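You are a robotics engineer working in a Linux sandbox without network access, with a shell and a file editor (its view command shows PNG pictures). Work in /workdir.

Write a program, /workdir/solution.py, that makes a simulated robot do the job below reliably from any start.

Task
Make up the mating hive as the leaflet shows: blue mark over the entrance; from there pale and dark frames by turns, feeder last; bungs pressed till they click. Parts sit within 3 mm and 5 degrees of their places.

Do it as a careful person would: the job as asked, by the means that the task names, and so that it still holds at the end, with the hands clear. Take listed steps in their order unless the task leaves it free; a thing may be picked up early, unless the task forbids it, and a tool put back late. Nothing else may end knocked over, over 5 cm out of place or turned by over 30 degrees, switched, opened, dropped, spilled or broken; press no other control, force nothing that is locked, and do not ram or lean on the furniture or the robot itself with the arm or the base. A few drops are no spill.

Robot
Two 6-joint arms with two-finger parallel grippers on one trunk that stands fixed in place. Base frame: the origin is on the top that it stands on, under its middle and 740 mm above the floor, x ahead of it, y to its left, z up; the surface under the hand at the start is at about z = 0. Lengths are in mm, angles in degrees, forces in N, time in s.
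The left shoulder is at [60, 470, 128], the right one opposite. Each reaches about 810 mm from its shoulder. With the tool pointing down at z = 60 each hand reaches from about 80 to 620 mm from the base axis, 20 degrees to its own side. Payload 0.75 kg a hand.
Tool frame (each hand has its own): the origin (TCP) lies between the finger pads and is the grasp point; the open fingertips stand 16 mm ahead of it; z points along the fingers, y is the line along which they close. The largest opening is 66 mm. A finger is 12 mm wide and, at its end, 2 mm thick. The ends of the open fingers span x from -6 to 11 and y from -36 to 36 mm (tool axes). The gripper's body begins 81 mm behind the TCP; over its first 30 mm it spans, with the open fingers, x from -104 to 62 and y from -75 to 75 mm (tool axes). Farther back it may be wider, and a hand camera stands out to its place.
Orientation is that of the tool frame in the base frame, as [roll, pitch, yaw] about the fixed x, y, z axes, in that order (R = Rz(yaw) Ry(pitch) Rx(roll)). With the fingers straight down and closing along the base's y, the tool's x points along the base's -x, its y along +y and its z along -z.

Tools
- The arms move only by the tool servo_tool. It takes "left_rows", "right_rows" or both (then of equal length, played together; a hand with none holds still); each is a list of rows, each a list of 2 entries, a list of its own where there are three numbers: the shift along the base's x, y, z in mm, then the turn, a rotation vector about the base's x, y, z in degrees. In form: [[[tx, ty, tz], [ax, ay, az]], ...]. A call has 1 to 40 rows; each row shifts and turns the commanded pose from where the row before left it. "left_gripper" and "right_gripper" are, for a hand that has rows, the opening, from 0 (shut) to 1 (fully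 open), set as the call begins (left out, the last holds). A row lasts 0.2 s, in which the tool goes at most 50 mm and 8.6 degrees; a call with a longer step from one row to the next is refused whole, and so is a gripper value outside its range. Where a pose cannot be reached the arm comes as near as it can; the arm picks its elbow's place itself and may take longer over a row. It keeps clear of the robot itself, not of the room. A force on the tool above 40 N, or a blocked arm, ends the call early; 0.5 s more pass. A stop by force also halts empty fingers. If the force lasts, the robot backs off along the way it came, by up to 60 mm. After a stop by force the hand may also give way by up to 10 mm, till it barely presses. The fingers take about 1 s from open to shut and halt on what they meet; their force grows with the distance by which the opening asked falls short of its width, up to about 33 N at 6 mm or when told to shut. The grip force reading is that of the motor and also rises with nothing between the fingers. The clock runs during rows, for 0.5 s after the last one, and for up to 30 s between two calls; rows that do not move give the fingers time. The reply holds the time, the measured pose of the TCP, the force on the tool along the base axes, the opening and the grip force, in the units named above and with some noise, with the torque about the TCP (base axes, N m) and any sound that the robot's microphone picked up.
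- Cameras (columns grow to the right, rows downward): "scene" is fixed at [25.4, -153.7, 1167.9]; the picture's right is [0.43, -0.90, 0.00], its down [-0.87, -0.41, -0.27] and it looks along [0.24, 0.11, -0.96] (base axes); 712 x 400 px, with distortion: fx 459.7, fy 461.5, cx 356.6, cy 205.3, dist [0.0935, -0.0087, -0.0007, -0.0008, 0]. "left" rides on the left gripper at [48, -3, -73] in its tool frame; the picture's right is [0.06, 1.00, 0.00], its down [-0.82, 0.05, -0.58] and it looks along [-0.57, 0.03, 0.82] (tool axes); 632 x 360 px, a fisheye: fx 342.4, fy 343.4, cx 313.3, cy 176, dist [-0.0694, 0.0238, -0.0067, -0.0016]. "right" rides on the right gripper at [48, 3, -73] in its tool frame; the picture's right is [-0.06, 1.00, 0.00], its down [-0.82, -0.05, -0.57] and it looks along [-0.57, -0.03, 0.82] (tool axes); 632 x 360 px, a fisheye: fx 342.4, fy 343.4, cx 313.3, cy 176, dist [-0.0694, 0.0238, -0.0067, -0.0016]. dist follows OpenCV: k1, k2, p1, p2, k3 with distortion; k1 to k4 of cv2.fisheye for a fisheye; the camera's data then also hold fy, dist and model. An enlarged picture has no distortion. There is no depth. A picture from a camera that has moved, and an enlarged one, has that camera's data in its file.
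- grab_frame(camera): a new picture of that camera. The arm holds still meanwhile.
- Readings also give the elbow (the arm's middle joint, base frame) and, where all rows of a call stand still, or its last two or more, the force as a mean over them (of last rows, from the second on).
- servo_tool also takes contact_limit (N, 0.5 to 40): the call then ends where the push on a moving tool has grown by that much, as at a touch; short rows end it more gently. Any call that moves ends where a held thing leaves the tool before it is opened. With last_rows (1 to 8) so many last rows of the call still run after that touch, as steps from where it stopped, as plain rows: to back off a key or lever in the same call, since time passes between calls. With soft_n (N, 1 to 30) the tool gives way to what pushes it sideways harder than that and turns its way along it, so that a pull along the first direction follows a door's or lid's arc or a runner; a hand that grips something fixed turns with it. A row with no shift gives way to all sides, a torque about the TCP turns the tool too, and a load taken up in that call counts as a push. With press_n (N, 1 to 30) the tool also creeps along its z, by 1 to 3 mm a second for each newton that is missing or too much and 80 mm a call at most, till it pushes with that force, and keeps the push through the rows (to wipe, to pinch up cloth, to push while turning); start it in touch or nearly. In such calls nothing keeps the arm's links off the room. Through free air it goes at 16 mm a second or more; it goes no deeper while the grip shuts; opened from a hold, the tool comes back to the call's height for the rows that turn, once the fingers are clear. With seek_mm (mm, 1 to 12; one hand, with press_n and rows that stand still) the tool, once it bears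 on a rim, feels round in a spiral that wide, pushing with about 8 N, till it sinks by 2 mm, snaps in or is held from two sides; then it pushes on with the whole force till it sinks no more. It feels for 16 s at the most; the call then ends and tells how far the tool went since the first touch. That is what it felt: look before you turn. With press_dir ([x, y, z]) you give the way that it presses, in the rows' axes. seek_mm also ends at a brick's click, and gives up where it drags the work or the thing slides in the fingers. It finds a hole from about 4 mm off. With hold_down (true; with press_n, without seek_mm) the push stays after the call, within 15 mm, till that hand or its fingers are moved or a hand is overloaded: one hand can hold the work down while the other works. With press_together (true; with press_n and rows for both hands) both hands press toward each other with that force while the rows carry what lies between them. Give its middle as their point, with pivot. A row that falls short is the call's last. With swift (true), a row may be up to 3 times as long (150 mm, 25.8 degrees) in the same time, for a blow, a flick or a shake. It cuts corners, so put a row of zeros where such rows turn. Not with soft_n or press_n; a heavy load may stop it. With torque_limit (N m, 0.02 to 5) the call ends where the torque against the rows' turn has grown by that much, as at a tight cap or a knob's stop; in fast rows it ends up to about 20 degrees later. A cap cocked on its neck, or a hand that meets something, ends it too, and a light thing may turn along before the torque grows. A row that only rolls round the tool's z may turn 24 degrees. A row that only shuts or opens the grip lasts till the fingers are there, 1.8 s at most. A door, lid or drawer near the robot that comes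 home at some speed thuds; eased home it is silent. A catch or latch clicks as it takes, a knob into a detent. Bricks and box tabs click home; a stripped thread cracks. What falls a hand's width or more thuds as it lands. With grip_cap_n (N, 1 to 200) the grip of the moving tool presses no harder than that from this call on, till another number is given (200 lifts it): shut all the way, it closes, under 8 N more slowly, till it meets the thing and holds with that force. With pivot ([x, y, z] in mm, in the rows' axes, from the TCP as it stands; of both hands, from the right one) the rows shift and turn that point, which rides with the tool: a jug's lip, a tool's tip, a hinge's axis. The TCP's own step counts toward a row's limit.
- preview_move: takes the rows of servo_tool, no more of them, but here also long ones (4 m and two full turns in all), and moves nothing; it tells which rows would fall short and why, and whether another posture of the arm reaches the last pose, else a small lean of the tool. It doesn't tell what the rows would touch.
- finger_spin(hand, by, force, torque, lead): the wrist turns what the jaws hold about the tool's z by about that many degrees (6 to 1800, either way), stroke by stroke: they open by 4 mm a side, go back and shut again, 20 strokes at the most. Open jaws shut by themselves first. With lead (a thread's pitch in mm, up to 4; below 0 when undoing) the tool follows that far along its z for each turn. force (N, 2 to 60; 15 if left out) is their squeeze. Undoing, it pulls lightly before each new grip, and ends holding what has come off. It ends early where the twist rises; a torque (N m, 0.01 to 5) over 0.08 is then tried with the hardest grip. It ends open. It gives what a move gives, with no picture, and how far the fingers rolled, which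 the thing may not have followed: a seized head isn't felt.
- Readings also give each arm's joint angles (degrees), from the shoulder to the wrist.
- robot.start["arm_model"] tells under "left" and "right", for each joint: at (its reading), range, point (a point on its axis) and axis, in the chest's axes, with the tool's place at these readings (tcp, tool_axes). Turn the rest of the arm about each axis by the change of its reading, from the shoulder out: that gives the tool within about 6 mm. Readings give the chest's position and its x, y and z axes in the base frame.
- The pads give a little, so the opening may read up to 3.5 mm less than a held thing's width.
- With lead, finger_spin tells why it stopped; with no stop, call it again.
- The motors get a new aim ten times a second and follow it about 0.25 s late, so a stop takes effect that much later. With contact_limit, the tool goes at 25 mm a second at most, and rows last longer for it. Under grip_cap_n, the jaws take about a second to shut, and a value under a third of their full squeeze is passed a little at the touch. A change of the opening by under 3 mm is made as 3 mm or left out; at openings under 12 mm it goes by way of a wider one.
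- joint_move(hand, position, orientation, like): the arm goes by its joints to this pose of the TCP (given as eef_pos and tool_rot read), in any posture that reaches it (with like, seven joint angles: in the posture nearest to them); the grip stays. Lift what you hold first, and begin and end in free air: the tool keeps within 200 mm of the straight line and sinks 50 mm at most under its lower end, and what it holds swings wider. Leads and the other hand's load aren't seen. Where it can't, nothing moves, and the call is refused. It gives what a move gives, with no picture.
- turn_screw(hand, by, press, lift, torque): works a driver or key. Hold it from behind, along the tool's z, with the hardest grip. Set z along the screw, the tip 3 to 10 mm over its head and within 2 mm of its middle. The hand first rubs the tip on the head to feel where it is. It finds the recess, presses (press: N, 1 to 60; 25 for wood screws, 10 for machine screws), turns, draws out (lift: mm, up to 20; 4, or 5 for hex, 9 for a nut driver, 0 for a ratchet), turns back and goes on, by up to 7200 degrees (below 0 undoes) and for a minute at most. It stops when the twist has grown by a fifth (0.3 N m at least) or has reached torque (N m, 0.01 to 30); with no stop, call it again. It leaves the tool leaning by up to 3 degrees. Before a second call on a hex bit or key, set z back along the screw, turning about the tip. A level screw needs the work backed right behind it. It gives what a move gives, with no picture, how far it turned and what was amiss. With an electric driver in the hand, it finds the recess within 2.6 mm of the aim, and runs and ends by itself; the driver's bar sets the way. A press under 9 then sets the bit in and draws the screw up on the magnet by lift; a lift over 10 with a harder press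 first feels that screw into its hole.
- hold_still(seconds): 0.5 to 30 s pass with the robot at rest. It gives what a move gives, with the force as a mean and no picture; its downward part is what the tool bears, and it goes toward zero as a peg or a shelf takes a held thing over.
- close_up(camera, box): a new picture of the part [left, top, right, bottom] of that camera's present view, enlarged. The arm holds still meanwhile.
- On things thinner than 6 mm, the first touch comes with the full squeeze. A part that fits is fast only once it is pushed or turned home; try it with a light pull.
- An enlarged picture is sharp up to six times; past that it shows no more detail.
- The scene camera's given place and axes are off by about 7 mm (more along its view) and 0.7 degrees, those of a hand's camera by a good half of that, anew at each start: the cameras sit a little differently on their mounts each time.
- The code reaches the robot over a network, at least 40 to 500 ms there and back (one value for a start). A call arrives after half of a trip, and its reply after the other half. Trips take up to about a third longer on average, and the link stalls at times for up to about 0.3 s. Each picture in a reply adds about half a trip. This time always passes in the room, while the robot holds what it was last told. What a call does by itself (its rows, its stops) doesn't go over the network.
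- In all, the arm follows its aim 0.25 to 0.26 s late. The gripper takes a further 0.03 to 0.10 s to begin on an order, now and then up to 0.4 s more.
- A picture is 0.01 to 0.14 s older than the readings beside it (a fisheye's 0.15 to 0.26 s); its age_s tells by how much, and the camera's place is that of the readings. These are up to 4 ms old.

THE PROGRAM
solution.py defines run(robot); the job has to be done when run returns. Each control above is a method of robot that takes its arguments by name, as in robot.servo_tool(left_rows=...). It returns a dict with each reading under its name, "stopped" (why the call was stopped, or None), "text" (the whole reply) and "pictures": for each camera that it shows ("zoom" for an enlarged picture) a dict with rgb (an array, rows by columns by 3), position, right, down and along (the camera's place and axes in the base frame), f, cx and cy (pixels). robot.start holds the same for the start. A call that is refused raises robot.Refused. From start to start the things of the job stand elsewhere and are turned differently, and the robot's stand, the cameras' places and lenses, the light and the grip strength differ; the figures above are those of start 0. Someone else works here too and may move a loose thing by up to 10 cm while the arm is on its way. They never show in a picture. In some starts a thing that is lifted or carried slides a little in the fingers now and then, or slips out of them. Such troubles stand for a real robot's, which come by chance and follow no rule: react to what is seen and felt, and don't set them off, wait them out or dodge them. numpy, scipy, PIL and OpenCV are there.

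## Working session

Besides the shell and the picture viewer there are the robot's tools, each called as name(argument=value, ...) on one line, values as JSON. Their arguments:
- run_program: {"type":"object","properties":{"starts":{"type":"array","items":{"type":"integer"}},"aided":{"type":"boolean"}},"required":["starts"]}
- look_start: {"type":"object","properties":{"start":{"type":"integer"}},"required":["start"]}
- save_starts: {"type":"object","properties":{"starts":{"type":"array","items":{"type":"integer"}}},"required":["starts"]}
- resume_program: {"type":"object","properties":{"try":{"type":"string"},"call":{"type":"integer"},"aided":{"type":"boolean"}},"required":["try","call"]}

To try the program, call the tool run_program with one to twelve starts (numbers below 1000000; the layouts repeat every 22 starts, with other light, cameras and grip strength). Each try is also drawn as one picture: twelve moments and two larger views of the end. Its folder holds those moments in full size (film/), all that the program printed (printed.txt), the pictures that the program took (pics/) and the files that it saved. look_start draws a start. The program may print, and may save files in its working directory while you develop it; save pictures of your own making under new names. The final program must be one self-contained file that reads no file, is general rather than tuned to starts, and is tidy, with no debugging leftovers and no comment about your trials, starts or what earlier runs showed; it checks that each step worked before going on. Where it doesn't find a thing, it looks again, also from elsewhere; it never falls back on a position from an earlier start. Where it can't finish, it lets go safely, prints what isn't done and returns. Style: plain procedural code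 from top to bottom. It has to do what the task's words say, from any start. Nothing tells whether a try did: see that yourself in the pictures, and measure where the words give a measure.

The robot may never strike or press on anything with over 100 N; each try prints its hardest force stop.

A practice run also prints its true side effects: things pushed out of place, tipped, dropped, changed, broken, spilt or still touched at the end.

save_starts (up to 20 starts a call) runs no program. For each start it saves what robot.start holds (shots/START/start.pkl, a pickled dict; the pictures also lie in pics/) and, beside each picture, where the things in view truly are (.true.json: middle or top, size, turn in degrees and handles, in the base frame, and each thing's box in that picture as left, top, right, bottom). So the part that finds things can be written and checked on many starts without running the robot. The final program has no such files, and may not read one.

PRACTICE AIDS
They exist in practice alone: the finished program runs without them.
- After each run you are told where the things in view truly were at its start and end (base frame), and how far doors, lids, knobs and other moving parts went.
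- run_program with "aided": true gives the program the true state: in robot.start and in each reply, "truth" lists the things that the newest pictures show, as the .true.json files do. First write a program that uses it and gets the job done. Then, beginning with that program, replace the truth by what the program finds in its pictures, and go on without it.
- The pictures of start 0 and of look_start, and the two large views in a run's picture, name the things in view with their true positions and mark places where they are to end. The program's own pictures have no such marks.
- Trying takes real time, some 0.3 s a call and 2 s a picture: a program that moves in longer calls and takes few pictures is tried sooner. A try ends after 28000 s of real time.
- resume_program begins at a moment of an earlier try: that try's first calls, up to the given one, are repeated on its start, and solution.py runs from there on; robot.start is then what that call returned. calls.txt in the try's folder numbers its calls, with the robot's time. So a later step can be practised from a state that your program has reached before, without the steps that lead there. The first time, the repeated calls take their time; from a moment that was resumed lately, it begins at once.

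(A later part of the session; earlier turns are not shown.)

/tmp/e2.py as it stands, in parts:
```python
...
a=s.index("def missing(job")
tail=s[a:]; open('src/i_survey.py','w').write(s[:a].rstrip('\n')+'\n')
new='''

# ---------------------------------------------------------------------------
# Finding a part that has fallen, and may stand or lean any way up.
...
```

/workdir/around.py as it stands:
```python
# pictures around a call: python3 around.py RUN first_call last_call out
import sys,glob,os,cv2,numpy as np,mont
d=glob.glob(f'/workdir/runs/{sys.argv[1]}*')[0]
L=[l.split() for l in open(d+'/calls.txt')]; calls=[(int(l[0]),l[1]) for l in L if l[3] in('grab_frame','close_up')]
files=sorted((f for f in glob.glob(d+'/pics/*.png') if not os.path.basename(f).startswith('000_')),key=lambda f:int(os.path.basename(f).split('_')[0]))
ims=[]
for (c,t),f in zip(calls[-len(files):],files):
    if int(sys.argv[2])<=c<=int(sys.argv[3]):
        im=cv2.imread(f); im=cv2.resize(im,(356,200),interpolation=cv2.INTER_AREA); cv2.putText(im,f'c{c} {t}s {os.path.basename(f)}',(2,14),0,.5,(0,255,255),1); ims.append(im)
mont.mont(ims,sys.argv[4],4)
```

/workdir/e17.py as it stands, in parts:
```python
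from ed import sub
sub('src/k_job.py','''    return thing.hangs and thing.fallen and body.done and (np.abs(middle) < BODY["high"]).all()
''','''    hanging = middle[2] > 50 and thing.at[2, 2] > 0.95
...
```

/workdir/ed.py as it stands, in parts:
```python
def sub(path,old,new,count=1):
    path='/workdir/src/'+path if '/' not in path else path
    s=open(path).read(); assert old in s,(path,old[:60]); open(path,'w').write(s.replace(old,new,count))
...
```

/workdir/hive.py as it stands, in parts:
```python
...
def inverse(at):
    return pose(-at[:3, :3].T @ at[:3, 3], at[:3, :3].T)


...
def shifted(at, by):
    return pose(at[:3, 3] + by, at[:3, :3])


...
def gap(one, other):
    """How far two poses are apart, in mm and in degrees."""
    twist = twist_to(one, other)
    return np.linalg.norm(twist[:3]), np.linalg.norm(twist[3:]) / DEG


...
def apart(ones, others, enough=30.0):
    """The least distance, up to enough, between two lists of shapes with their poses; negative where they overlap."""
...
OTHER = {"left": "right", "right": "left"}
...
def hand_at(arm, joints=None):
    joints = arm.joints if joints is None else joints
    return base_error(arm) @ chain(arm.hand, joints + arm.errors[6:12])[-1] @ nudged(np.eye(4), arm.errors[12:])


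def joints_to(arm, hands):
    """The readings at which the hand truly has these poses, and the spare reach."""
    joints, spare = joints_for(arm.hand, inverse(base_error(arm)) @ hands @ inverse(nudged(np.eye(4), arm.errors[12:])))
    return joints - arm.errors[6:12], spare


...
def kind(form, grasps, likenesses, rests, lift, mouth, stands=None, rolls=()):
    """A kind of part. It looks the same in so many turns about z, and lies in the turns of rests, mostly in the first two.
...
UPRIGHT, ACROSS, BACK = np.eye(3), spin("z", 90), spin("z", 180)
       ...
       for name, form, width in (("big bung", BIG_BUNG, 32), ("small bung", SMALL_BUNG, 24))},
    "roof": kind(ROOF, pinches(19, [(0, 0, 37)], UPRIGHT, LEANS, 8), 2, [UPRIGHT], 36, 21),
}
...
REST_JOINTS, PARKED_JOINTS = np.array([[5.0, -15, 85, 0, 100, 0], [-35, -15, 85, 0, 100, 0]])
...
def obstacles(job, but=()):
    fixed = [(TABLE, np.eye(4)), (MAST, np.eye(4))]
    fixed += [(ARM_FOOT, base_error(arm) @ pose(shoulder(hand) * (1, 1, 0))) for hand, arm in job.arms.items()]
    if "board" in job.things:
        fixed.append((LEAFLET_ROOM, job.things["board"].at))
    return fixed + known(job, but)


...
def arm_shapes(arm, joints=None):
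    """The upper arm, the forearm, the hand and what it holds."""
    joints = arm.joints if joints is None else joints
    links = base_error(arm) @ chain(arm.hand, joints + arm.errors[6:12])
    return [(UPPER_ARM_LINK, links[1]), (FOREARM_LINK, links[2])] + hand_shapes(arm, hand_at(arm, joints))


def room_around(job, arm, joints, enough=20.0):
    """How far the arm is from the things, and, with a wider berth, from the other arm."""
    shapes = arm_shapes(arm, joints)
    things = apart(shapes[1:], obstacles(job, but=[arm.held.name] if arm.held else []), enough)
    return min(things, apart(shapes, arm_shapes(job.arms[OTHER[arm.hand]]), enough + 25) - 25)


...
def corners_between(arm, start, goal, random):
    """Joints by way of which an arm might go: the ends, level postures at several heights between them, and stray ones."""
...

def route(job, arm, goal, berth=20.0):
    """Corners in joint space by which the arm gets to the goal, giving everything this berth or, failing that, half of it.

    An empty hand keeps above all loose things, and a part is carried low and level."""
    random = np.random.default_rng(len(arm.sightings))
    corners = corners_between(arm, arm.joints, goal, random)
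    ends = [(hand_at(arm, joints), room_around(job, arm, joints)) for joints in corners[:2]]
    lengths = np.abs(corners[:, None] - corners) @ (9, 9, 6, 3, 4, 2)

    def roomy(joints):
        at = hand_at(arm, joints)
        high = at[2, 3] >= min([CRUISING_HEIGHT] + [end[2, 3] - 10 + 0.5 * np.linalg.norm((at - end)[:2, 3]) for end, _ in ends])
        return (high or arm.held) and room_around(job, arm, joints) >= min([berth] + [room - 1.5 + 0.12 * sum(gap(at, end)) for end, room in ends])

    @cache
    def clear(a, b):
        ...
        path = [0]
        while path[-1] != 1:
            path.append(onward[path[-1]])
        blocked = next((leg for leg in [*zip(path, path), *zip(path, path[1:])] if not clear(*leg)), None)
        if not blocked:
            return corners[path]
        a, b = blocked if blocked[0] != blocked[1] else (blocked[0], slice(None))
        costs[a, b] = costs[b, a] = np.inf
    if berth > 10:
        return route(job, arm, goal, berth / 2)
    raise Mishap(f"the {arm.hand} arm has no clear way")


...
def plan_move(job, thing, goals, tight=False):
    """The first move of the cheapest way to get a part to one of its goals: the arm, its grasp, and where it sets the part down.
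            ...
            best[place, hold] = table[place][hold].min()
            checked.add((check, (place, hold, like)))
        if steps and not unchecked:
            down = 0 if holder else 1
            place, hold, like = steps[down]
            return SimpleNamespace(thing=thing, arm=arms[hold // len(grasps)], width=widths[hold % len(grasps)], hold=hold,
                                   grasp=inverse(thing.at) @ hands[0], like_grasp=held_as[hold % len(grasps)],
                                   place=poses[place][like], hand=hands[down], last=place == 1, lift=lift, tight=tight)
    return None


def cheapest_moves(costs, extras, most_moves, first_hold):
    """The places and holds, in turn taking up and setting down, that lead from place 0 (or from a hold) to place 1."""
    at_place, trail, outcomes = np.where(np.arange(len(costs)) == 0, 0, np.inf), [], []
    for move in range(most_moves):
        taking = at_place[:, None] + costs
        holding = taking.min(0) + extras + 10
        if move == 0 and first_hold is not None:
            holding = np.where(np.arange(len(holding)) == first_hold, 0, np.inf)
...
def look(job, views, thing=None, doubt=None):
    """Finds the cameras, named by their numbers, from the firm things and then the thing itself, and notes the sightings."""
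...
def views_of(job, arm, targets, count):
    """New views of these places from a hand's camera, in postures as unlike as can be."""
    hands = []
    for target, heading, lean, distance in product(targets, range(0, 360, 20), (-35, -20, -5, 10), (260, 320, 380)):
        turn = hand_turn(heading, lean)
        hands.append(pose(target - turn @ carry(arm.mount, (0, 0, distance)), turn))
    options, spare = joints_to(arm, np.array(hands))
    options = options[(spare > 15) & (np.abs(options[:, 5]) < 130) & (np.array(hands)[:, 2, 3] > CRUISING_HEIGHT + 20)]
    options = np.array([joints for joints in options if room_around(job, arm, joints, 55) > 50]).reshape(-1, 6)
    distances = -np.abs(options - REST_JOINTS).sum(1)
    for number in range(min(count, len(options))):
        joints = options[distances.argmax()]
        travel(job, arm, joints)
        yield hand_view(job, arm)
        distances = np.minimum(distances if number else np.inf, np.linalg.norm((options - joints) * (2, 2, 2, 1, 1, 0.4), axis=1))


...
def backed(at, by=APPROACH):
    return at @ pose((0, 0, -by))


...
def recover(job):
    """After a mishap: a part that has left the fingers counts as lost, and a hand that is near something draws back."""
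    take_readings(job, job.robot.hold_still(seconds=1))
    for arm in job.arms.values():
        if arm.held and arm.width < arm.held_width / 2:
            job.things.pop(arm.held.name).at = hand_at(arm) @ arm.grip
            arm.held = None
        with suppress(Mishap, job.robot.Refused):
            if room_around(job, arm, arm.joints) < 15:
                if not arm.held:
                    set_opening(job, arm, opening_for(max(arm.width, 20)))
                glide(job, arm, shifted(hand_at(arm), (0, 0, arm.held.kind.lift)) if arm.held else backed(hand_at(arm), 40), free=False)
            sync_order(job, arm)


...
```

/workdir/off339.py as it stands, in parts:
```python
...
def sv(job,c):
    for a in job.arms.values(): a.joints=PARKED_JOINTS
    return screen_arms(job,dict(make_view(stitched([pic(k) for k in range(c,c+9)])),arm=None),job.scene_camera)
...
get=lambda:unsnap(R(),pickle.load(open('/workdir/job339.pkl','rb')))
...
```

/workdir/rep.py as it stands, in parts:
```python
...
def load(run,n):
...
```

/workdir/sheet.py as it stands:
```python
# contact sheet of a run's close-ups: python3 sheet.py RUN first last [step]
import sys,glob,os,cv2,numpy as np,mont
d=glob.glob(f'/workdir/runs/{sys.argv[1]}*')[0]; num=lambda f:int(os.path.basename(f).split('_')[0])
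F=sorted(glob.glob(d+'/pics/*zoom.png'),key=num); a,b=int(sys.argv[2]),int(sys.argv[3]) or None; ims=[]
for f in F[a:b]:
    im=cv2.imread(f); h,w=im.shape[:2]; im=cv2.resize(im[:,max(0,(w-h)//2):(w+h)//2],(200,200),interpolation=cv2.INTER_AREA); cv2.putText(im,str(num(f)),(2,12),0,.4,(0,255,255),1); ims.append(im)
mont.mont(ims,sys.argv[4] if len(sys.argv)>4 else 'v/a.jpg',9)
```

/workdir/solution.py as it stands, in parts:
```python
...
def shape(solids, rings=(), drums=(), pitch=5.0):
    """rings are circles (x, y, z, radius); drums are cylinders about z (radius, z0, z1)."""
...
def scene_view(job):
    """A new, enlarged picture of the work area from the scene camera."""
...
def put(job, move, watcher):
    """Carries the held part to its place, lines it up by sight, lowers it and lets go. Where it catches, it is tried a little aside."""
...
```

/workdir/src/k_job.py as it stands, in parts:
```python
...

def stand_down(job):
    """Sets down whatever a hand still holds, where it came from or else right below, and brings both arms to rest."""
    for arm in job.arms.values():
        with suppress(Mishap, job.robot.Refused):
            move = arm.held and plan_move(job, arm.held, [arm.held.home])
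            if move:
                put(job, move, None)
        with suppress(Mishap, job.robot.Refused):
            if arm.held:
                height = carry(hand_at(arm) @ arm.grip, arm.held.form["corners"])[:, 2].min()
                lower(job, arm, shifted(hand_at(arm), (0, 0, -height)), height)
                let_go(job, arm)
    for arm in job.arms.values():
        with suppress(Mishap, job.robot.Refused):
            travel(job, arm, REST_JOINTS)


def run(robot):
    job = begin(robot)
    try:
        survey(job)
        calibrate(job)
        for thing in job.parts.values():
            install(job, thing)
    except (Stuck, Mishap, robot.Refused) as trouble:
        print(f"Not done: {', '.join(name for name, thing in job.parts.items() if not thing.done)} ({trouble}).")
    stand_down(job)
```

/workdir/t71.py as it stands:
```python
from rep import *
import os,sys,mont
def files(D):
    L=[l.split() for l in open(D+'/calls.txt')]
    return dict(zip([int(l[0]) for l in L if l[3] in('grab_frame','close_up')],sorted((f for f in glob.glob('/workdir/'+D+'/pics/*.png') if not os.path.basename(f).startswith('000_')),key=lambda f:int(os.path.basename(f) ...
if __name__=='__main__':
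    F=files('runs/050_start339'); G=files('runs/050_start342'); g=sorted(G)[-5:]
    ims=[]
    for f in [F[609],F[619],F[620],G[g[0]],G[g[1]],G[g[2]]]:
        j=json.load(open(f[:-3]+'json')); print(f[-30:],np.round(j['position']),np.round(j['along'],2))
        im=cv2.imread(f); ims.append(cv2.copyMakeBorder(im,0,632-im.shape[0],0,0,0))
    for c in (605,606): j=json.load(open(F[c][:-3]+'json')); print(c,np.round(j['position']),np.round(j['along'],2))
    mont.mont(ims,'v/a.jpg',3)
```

```bash
cd /workdir && cp hive.py hive_old.py && cat > e19.py <<'EOF'
from ed import sub
G='src/g_plan.py'
sub(G,'''def room_around(job, arm, joints, enough=20.0):
    """How far the arm is from the things, and, with a wider berth, from the other arm."""
    shapes = arm_shapes(arm, joints)
    things = apart(shapes[1:], obstacles(job, but=[arm.held.name] if arm.held else []), enough)
    return min(things, apart(shapes, arm_shapes(job.arms[OTHER[arm.hand]]), enough + 25) - 25)
''','''def rooms_around(job, arm, joints, enough=25.0):
    """How far the arm is from each of the things, and, with a wider berth, from the other arm."""
    shapes = arm_shapes(arm, joints)
    things = [apart(shapes[1:], [obstacle], enough) for obstacle in obstacles(job, but=[arm.held.name] if arm.held else [])]
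    return np.array(things + [apart(shapes, arm_shapes(job.arms[OTHER[arm.hand]]), enough + 25) - 25])
''')
sub(G,'''def route(job, arm, goal, berth=20.0):
    """Corners in joint space by which the arm gets to the goal, giving everything this berth or, failing that, half of it.

    An empty hand keeps above all loose things, and a part is carried low and level."""
    random = np.random.default_rng(len(arm.sightings))
    corners = corners_between(arm, arm.joints, goal, random)
    ends = [(hand_at(arm, joints), room_around(job, arm, joints)) for joints in corners[:2]]
''','''def route_with(job, arm, goal, berth, least):
    """Corners in joint space by which the arm gets to the goal, giving everything this berth; None if there are none.

    Toward an end the berth narrows to the room that there is, but to less than least only for things that are that near there.
    An empty hand keeps above all loose things, and a part is carried low and level."""
    random = np.random.default_rng(len(arm.sightings))
    corners, ends = corners_between(arm, arm.joints, goal, random), []
    for joints in corners[:2]:
        rooms = rooms_around(job, arm, joints)
        ends.append((hand_at(arm, joints), np.minimum(rooms, max(rooms.min(), least))))
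''')
sub(G,'''        return (high or arm.held) and room_around(job, arm, joints) >= min([berth] + [room - 1.5 + 0.12 * sum(gap(at, end)) for end, room in ends])
''','''        needed = np.min([room - 1.5 + 0.12 * sum(gap(at, end)) for end, room in ends], 0)
        return (high or arm.held) and (rooms_around(job, arm, joints) >= np.minimum(needed, berth)).all()
''')
sub(G,'''    if berth > 10:
        return route(job, arm, goal, berth / 2)
    raise Mishap''','''    return None


def route(job, arm, goal):
    """The route to the goal with the widest berth that can be had."""
    for berth, least in ((23, 23), (20, 5), (10, 2)):
        corners = route_with(job, arm, goal, berth, least)
        if corners is not None:
            return corners
    raise Mishap''')
sub('src/h_look.py','room_around(job, arm, joints, 55) > 50','rooms_around(job, arm, joints, 55).min() > 50')
sub('src/k_job.py','room_around(job, arm, arm.joints) < 15','rooms_around(job, arm, arm.joints).min() < 15')
sub('src/e_parts.py','2, [UPRIGHT], 36, 21)','2, [UPRIGHT], 43, 21)')
EOF
PYTHONPATH=/workdir python3 e19.py && python3 build.py && python3 undef.py hive.py | grep -v "unused local"; cat > t74.py <<'EOF'
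# old and new routes on recorded plans
from rep import *
import hive_old as old, sys,time,re
runs=sorted(glob.glob('runs/043_*')+glob.glob('runs/03[2-5]_*')+glob.glob('runs/04[89]_*'))[::-1][int(sys.argv[1])::2]; T0=time.time()
def least(job,arm,C):
    firm=[(t.form,t.at) for t in job.things.values() if t is not arm.held and t.name!='board']
    return min(apart(arm_shapes(arm,q)[1:],firm,40) for a,b in zip(C,C[1:]) for q in np.linspace(a,b,14))
for d in runs:
    out=[]
    for n in re.findall(r'PLAN(\d+) .* (?:left|right)  w',open(d+'/log.txt').read()):
        if time.time()-T0>150: break
        job,_,thing,st=load(d[5:],int(n))
        if len(job.parts)<13 or any(a.held for a in job.arms.values()): continue
        m=plan_move(job,thing,st['goals'])
        if not m: out.append(thing.name+' NOPLAN'); continue
        arm=m.arm; job.arms[OTHER[arm.hand]].joints=PARKED_JOINTS; s=thing.name[:2]
        for leg in (0,1):
            if leg:
                arm.joints=joints_to(arm,shifted(thing.at@m.grasp,(0,0,m.lift)))[0]; arm.held,arm.grip,arm.width=thing,inverse(m.like_grasp),m.width
            goal=joints_to(arm,shifted(m.hand,(0,0,thing.kind.lift)) if leg else backed(thing.at@m.grasp))[0]; t0=time.time()
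            for k,b in enumerate(((23,23),(20,5),(10,2))):
                C=route_with(job,arm,goal,*b)
                if C is not None: break
            t=time.time()-t0
            if C is None: s+=' NOROUTE'; continue
            if k or t>4: s+=f' [L{k} {t:.0f}s]'
            if leg:
                O=old.route(job,arm,goal); top=lambda C:max(hand_at(arm,q)[2,3] for q in C)
                s+=f' {least(job,arm,O):.0f}>{least(job,arm,C):.0f}'+(f'^{top(C)-top(O):.0f}' if top(C)-top(O)>3 else '')
        out.append(s)
    if out: print(d[5:],'|'.join(out),flush=True)
EOF
sed -i 's/room_around(job,arm,\([a-z.]*\))/rooms_around(job,arm,\1).min()/g' t72.py
export OMP_NUM_THREADS=1 OPENBLAS_NUM_THREADS=1; timeout 60 python3 t72.py | awk 'NR<8 || NR%3==0' | head -24; timeout 200 python3 t74.py 0 > o1.txt 2>&1 & timeout 200 python3 t74.py 1 > o2.txt 2>&1; wait; cat o1.txt o2.txt
```

```text
unused globals ['bung_grasps', 'frame_grasps', 'run']
right 43 True
seen at 619 [  63.4   30.    54.   -32.    86.6 -118.3]
[  19.5    5.2  114.2  -25.4   40.6 -146.3] [  63.4   30.2   50.8  -32.    89.1 -119.4] -28.616586763587748 23.199997793041774
[[  19.5    5.2  114.2  -25.4   40.6 -146.3]
 [  16.8   -2.7  109.2  -13.    53.1 -165. ]
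 [  19.8    1.5  109.6  -23.9   48.5 -148.7]
 [  34.3   10.5   80.2  -25.5   71.1 -142. ]
   [ 486. -400.   53.] tilt 0 low 53.0 room 99 -28.6
   [ 482. -401.   71.] tilt 1 low 70.0 room 99 -17.7
   [ 477. -401.   90.] tilt 2 low 86.0 room 99 -4.9
   [ 471. -399.  109.] tilt 3 low 102.0 room 99 8.2
   [ 467. -398.  121.] tilt 3 low 113.0 room 99 13.9
   [ 472. -399.  115.] tilt 2 low 109.0 room 99 8.1
   [ 477. -400.  108.] tilt 1 low 105.0 room 99 0.8
   [ 483. -400.  102.] tilt 0 low 102.0 room 99 -8.3
   [ 486. -400.   98.] tilt 1 low 97.0 room 99 -14.1
   [ 498. -369.  123.] tilt 1 low 122.0 room 99 -17.0
   [ 505. -336.  148.] tilt 1 low 147.0 room 99 -14.9
   [ 507. -303.  173.] tilt 1 low 172.0 room 99 -7.7
   [ 505. -282.  190.] tilt 1 low 188.0 room 78.1 -0.2
   [ 489. -217.  191.] tilt 0 low 191.0 room 27.3 15.3
   [ 463. -154.  191.] tilt 0 low 190.0 room 27.0 25.0
   [425. -96. 189.] tilt 0 low 189.0 room 25.0 25.0
[[  19.5    5.2  114.2  -25.4   40.6 -146.3]
049_start235 da 19>19|da 19>19|da 19>19^20|fe 19>19|bo 16>16|pa 25>25|pa 22>27|en 15>15|bo 14>14|fe 11>11^4|da 12>12|da 12>12|da 12>12|pa 11>11^6
043_start20 en 15>15^65|bo 14>14|fe 21>24|fe 11>11|da 12>12^20|da 12>12|da 19>28|da 12>12|pa 40>40|pa 11>11^94|pa 12>12|pa 12>12^32|in 15>15^6|ye 20>24|ye 24>24|re 16>16|re 14>14|ro 23>23
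043_start115 en 15>15^64|bo 14>14^20|fe 11>11|da 12>12^20|da 12>12|da 12>12^10|pa 11>11|pa 12>12^13|pa 12>12|in 15>15^12|ye 19>24|ye 24>24|re 15>15|re 14>14|re 18>19|re 15>15^34|re 14>14|re 13>13|re 13>13|re 13>13|re 14>14|re 16>16|re 15>15|re 14>14|ro 22>22
035_start60 en 15>15^26|en 15>15^40|bo 14>14^20|fe 11>11|da 12>12|da 12>12|da 12>12|pa 11>11|pa 12>12^14|pa 12>12|in 15>15^53|ye 22>22|ye 24>24|re 14>14|re 14>14|ro 23>23
035_start31 en 15>15|bo [L0 6s] 12>12^130|en 15>15|bo 21>23^59|en 15>15|bo 14>14
048_start235 pale frame 1 NOPLAN|pa 40>40|pa 40>40|pa 11>11
043_start133 en 40>40|en 15>15|bo 11>11^28|fe 11>11|da 12>12|da 12>12|da 12>12|da 12>12|pa 11>11|pa 12>12^14|pa 12>12^27|in 15>15|ye 33>33^20|ye 22>31|ye 25>25|ye 21>21^12|ye 24>24|re 14>14|re 14>14|ro 20>23^30
043_start111 en 15>15|en 15>15|en 15>15|bo 10>10^20|fe 11>11|da 12>12|da 12>12^52|da 12>12|pa 11>11|pa 12>12^14|pa 12>12|in 15>15|ye 30>25|ye 16>23^30|ye 21>22|ye 19>24|ye 24>24|re 14>14|re 12>12|re 13>13|ro 20>22^30
035_start49 en 15>15^18|en 15>15|bo 14>14^20|fe 11>11|da 12>12|da 12>12|da 12>12|pa 11>11|pa 12>12^13|pa 12>12^27|in 15>15^12|ye 22>24|ye 24>24|re 40>40|re 15>15|re 17>17|ro 21>22
035_start23 en 15>15|bo 10>10^26|fe 11>11|da 12>12|da 12>12|da 12>12|pa 11>11|pa 12>12|pa 12>12|in 15>15|ye 40>40|ye 22>21^13
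```

```bash
cd /workdir && cat > t75.py <<'EOF'
import off339,off235
from rep import *
for mod,c in ((off339,640),(off235,323)):
    job=mod.get(); job.things.pop('roof',0); v=mod.sv(job,c); I=look(job,[v]); print(mod.__name__,{n:(I[n]['count'],round(float(I[n]['score']),2)) for n in I if I[n].get('count')})
EOF
timeout 100 python3 t75.py
```

```text
off339 {'board': (720, 0.73), 'floor': (203, 0.33), 'body': (179, 0.11), 'inner cover': (403, 0.08), 0: (1505, 0.39)}
off235 {'board': (655, 0.64), 'floor': (224, 0.68), 'body': (561, 0.7), 0: (1440, 0.67)}
```

```bash
cd /workdir && cat > e20.py <<'EOF'
from ed import sub
sub('src/g_plan.py','((23, 23), (20, 5), (10, 2))','((22, 11), (18, 5), (10, 2))')
K='src/k_job.py'
sub(K,'''def run(robot):''','''def steps_left(job):
    """The steps that aren't done; all of them, if the body no longer shows where it was put."""
    upset = job.parts["body"].firm and look(job, [scene_view(job)])["body"]["score"] < 0.2
    return [name for name, thing in job.parts.items() if upset or not thing.done]


def run(robot):''')
sub(K,'''        print(f"Not done: {', '.join(name for name, thing in job.parts.items() if not thing.done)} ({trouble}).")
    stand_down(job)
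''','''        stand_down(job)
        print(f"Not done: {', '.join(steps_left(job))} ({trouble}).")
    else:
        stand_down(job)
''')
EOF
PYTHONPATH=/workdir python3 e20.py && python3 build.py - && python3 undef.py solution.py | grep -v "unused local"; cp solution.py solution_clean_051.py
sed -i 's/((23,23),(20,5),(10,2))/((22,11),(18,5),(10,2))/; s/T0>150/T0>75/' t74.py
export OMP_NUM_THREADS=1 OPENBLAS_NUM_THREADS=1; (timeout 60 python3 t72.py | awk '/room/{if($(NF-1)<m||!m)m=$(NF-1)} END{print "339: least room to the hive",m}'; timeout 60 python3 - <<'EOF'
import off339,off235,hive
for mod,c in ((off339,640),(off235,323)):
    job=mod.get(); hive.scene_view=lambda j:mod.sv(j,c); print(hive.steps_left(job))
EOF
timeout 100 python3 t74.py 0 ) > o1.txt 2>&1 & timeout 120 python3 t74.py 1 > o2.txt 2>&1; wait; cat o1.txt o2.txt
timeout 50 python3 around.py 050_start330 84 108 v/a.jpg;  timeout 50 python3 around.py 050_start333 66 100 v/b.jpg; timeout 50 python3 around.py 050_start333 358 378 v/c.jpg; python3 -c "
import cv2,numpy as np
I=[cv2.imread(f'v/{k}.jpg') for k in 'abc']; w=max(i.shape[1] for i in I)
cv2.imwrite('v/d.jpg',np.vstack([cv2.copyMakeBorder(i,0,6,0,w-i.shape[1],0) for i in I]))"
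```

```text
unused globals ['bung_grasps', 'frame_grasps', 'run']
339: least room to the hive 22.8
['entrance block', 'body', 'feeder', 'dark frame 1', 'dark frame 2', 'dark frame 3', 'pale frame 1', 'pale frame 2', 'pale frame 3', 'inner cover', 'yellow bung', 'red bung', 'roof']
['pale frame 1', 'pale frame 2', 'pale frame 3', 'inner cover', 'yellow bung', 'red bung', 'roof']
049_start235 da 19>19^3|da 19>19|da 19>19|fe 19>19|bo 16>16|pa 25>25|pa 22>23|en 15>15|bo 14>14|fe 11>11^4|da 12>12|da 12>12|da 12>12|pa 11>11
043_start20 en 15>15^65|bo 14>14|fe 21>24|fe 11>11|da 12>12^20|da 12>11|da 19>21|da 12>12|pa 40>40|pa 11>11^94|pa 12>12|pa 12>12|in 15>15|ye 20>24|ye 24>24|re 16>16|re 14>14|ro 23>23
043_start115 en 15>15^64|bo 14>14|fe 11>11|da 12>12^20|da 12>12|da 12>12|pa 11>11|pa 12>12^13
048_start235 pale frame 1 NOPLAN|pa 40>40|pa 40>40|pa 11>11
043_start133 en 40>40|en 15>15|bo 11>11^8|fe 11>11|da 12>12|da 12>12|da 12>12|da 12>12|pa 11>11|pa 12>12^14|pa 12>12^27|in 15>15|ye 33>33^20|ye 22>22|ye 25>25|ye 21>21^12|ye 24>24|re 14>14|re 14>14|ro 20>22
043_start111 en 15>15|en 15>15|en 15>15|bo 10>10|fe 11>11|da 12>12|da 12>12^52|da 12>12|pa 11>11|pa 12>12|pa 12>12|in 15>15
```

View /workdir/v/d.jpg

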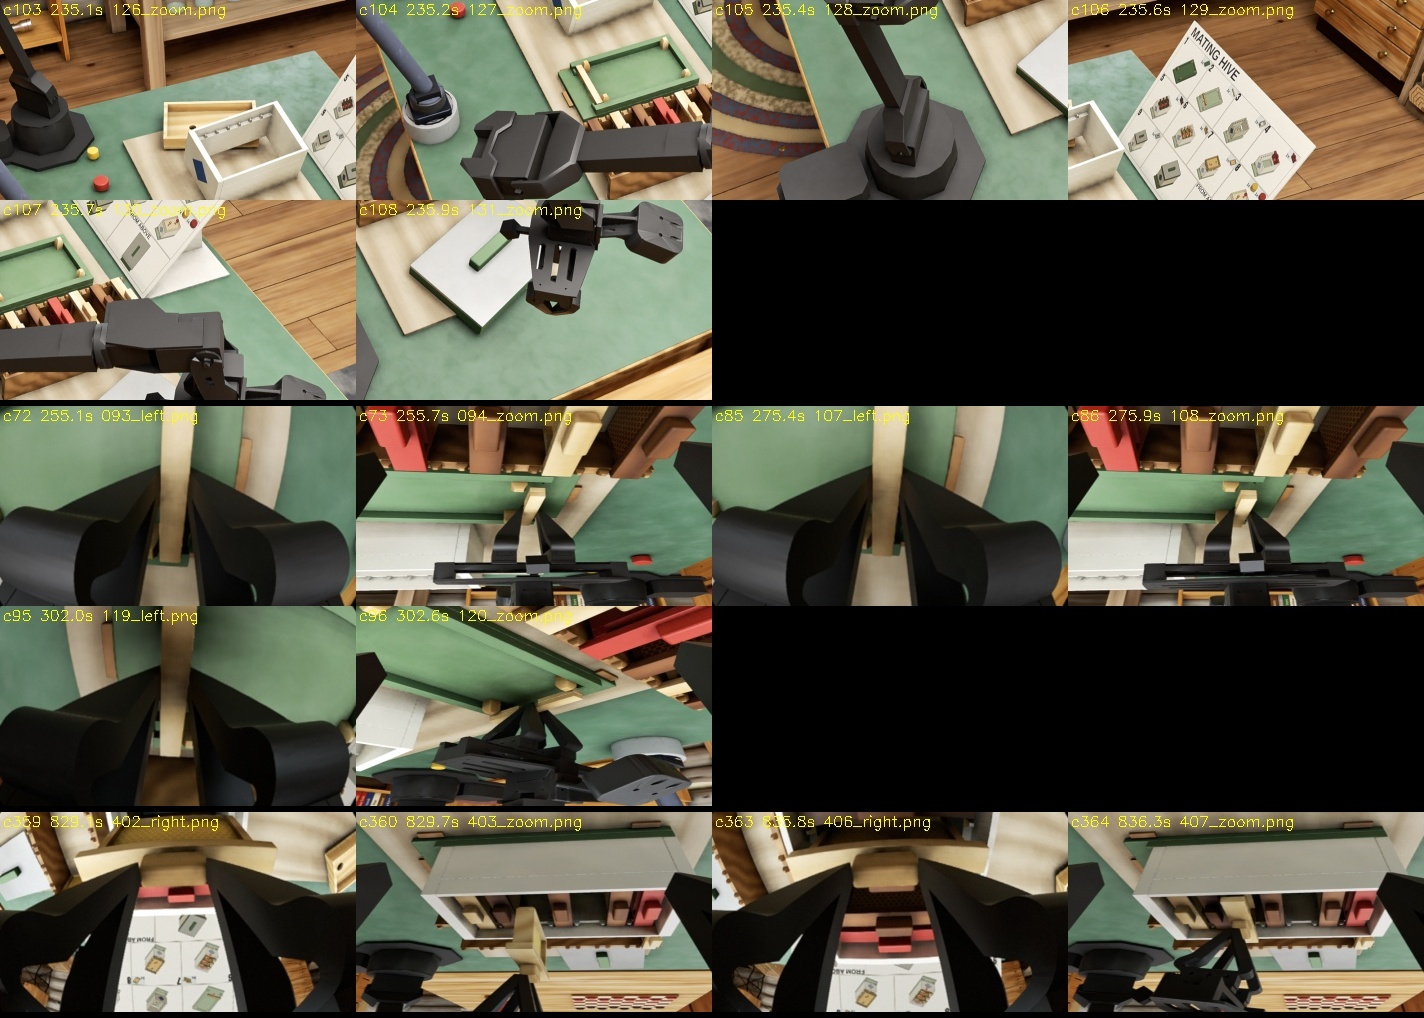

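```bash
cd /workdir && sed -i 's/((22, 11), (18, 5), (10, 2))/((20, 11), (20, 5), (10, 2))/' src/g_plan.py && python3 build.py - && cp solution.py solution_clean_051.py && timeout 60 python3 t72.py | awk '/room/{if($(NF-1)<m||!m)m=$(NF-1)} END{print "339: least room to the hive",m}'; grep -n "for berth, least" solution.py
```

```text
339: least room to the hive 22.8
937:    for berth, least in ((20, 11), (20, 5), (10, 2)):
```

run_program(starts=[361,340,343,346])

```text
start 361: the program ran to its end; ended at 1219 s after 603 calls; force stops 0; side effects: none; picture: runs/052_start361/film.png
truly, at the start (base frame, mm): entrance block middle [283.0, 126.0, 16.0], turned -91.0 degrees; hive body middle [405.0, 125.0, 59.0], turned -90.0 degrees; pale wax frame middle [417.0, -225.0, 56.0], turned -90.0 degrees; dark comb frame middle [249.0, -225.0, 56.0], turned -90.0 degrees; pale wax frame middle [291.0, -225.0, 56.0], turned -90.0 degrees; dark comb frame middle [333.0, -225.0, 56.0], turned -90.0 degrees; pale wax frame middle [501.0, -225.0, 56.0], turned -90.0 degrees; dark comb frame middle [459.0, -225.0, 56.0], turned -90.0 degrees; frame feeder middle [375.0, -225.0, 56.0], turned -90.0 degrees; hive inner cover middle [471.0, 361.0, 23.0], turned 121.0 degrees; hive roof middle [477.0, -390.0, 32.0], turned 85.0 degrees; feed bung middle [265.0, 283.0, 20.0], turned 74.0 degrees; queen cell bung middle [201.0, 409.0, 11.0], turned 118.0 degrees; hive floor middle [374.0, -50.0, 28.0], turned -90.0 degrees; hive work board middle [375.0, -50.0, 40.0], turned -90.0 degrees; hive leaflet middle [668.0, -72.0, 133.0], turned -91.0 degrees
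truly, at the end (base frame, mm): entrance block middle [293.0, -49.0, 28.0], turned -90.0 degrees; hive body middle [391.0, -50.0, 86.0], turned -90.0 degrees; hive inner cover middle [391.0, -50.0, 147.0], turned -90.0 degrees; hive roof middle [391.0, -49.0, 167.0], turned 90.0 degrees; feed bung middle [453.0, -50.0, 147.0], turned -17.0 degrees; queen cell bung middle [351.0, -50.0, 147.0], turned -79.0 degrees

start 340: the program ran to its end; ended at 1189 s after 574 calls; force stops 0; side effects: none; picture: runs/052_start340/film.png
truly, at the start (base frame, mm): entrance block middle [196.0, 163.0, 16.0], turned -113.0 degrees; hive body middle [374.0, 136.0, 59.0], turned 95.0 degrees; pale wax frame middle [367.0, -225.0, 56.0], turned -90.0 degrees; dark comb frame middle [199.0, -225.0, 56.0], turned -90.0 degrees; pale wax frame middle [241.0, -225.0, 56.0], turned -90.0 degrees; dark comb frame middle [283.0, -225.0, 56.0], turned -90.0 degrees; pale wax frame middle [451.0, -225.0, 56.0], turned -90.0 degrees; dark comb frame middle [409.0, -225.0, 56.0], turned -90.0 degrees; frame feeder middle [325.0, -225.0, 56.0], turned -90.0 degrees; hive inner cover middle [416.0, 360.0, 23.0], turned -33.0 degrees; hive roof middle [410.0, -438.0, 32.0], turned 176.0 degrees; feed bung middle [182.0, 424.0, 11.0], turned 53.0 degrees; queen cell bung middle [85.0, 284.0, 11.0], turned 28.0 degrees; hive floor middle [324.0, -50.0, 28.0], turned -90.0 degrees; hive work board middle [325.0, -50.0, 40.0], turned -90.0 degrees; hive leaflet middle [611.0, -26.0, 133.0], turned -93.0 degrees
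truly, at the end (base frame, mm): entrance block middle [245.0, -50.0, 28.0], turned -90.0 degrees; hive body middle [340.0, -51.0, 86.0], turned -90.0 degrees; hive inner cover middle [340.0, -51.0, 147.0], turned -90.0 degrees; hive roof middle [340.0, -51.0, 167.0], turned -90.0 degrees; feed bung middle [402.0, -51.0, 148.0], turned -149.0 degrees; queen cell bung middle [300.0, -51.0, 147.0], turned -169.0 degrees

start 343: the program ran to its end; ended at 1260 s after 554 calls; force stops 0; side effects: none; picture: runs/052_start343/film.png
truly, at the start (base frame, mm): entrance block middle [210.0, 153.0, 15.0], turned -19.0 degrees; hive body middle [405.0, 125.0, 59.0], turned -90.0 degrees; pale wax frame middle [417.0, -225.0, 56.0], turned -90.0 degrees; dark comb frame middle [249.0, -225.0, 56.0], turned -90.0 degrees; pale wax frame middle [291.0, -225.0, 56.0], turned -90.0 degrees; dark comb frame middle [333.0, -225.0, 56.0], turned -90.0 degrees; pale wax frame middle [501.0, -225.0, 56.0], turned -90.0 degrees; dark comb frame middle [459.0, -225.0, 56.0], turned -90.0 degrees; frame feeder middle [375.0, -225.0, 56.0], turned -90.0 degrees; hive inner cover middle [444.0, 331.0, 23.0], turned 5.0 degrees; hive roof middle [405.0, -405.0, 32.0], turned -90.0 degrees; feed bung middle [232.0, 267.0, 20.0], turned 19.0 degrees; queen cell bung middle [151.0, 270.0, 11.0], turned -104.0 degrees; hive floor middle [374.0, -50.0, 28.0], turned -90.0 degrees; hive work board middle [375.0, -50.0, 40.0], turned -90.0 degrees; hive leaflet middle [657.0, -164.0, 133.0], turned -92.0 degrees
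truly, at the end (base frame, mm): entrance block middle [294.0, -50.0, 28.0], turned -90.0 degrees; hive body middle [391.0, -49.0, 86.0], turned -90.0 degrees; hive inner cover middle [391.0, -49.0, 147.0], turned -90.0 degrees; hive roof middle [391.0, -50.0, 167.0], turned 90.0 degrees; feed bung middle [453.0, -50.0, 147.0], turned -86.0 degrees; queen cell bung middle [351.0, -50.0, 148.0], turned 166.0 degrees

start 346: the program ran to its end; ended at 931 s after 506 calls; force stops 0; side effects: none; picture: runs/052_start346/film.png
truly, at the start (base frame, mm): entrance block middle [250.0, 125.0, 16.0], turned -90.0 degrees; hive body middle [405.0, 125.0, 59.0], turned -90.0 degrees; pale wax frame middle [417.0, -225.0, 56.0], turned -90.0 degrees; dark comb frame middle [249.0, -225.0, 56.0], turned -90.0 degrees; pale wax frame middle [291.0, -225.0, 56.0], turned -90.0 degrees; dark comb frame middle [333.0, -225.0, 56.0], turned -90.0 degrees; pale wax frame middle [501.0, -225.0, 56.0], turned -90.0 degrees; dark comb frame middle [459.0, -225.0, 56.0], turned -90.0 degrees; frame feeder middle [375.0, -225.0, 56.0], turned -90.0 degrees; hive inner cover middle [420.0, 354.0, 27.0], turned -71.0 degrees; hive roof middle [378.0, -437.0, 32.0], turned -172.0 degrees; feed bung middle [210.0, 401.0, 12.0], turned -88.0 degrees; queen cell bung middle [222.0, 278.0, 20.0], turned -77.0 degrees; hive floor middle [374.0, -50.0, 28.0], turned -90.0 degrees; hive work board middle [375.0, -50.0, 40.0], turned -90.0 degrees; hive leaflet middle [665.0, -49.0, 133.0], turned -88.0 degrees
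truly, at the end (base frame, mm): entrance block middle [293.0, -50.0, 28.0], turned 90.0 degrees; hive body middle [391.0, -52.0, 86.0], turned -90.0 degrees; hive inner cover middle [391.0, -52.0, 147.0], turned -90.0 degrees; hive roof middle [390.0, -53.0, 167.0], turned 90.0 degrees; feed bung middle [452.0, -52.0, 148.0], turned 90.0 degrees
```

```bash
cd /workdir && for s in 361 340 343 346; do timeout 100 python3 sheet.py 052_start$s -18 0 v/s$s.jpg; echo $s $(cat runs/052_start$s/printed.txt) $(grep "hold_still" runs/052_start$s/calls.txt | tr '\n' ';'); done; python3 -c "
import cv2,numpy as np
cv2.imwrite('v/s052.jpg',np.vstack([cv2.imread(f'v/s{s}.jpg') for s in (361,340,343,346)]))"
```

```text
361 513 1026.0 s hold_still;
340 117 299.7 s hold_still;
343 225 511.2 s hold_still;394 895.0 s hold_still;
346
```

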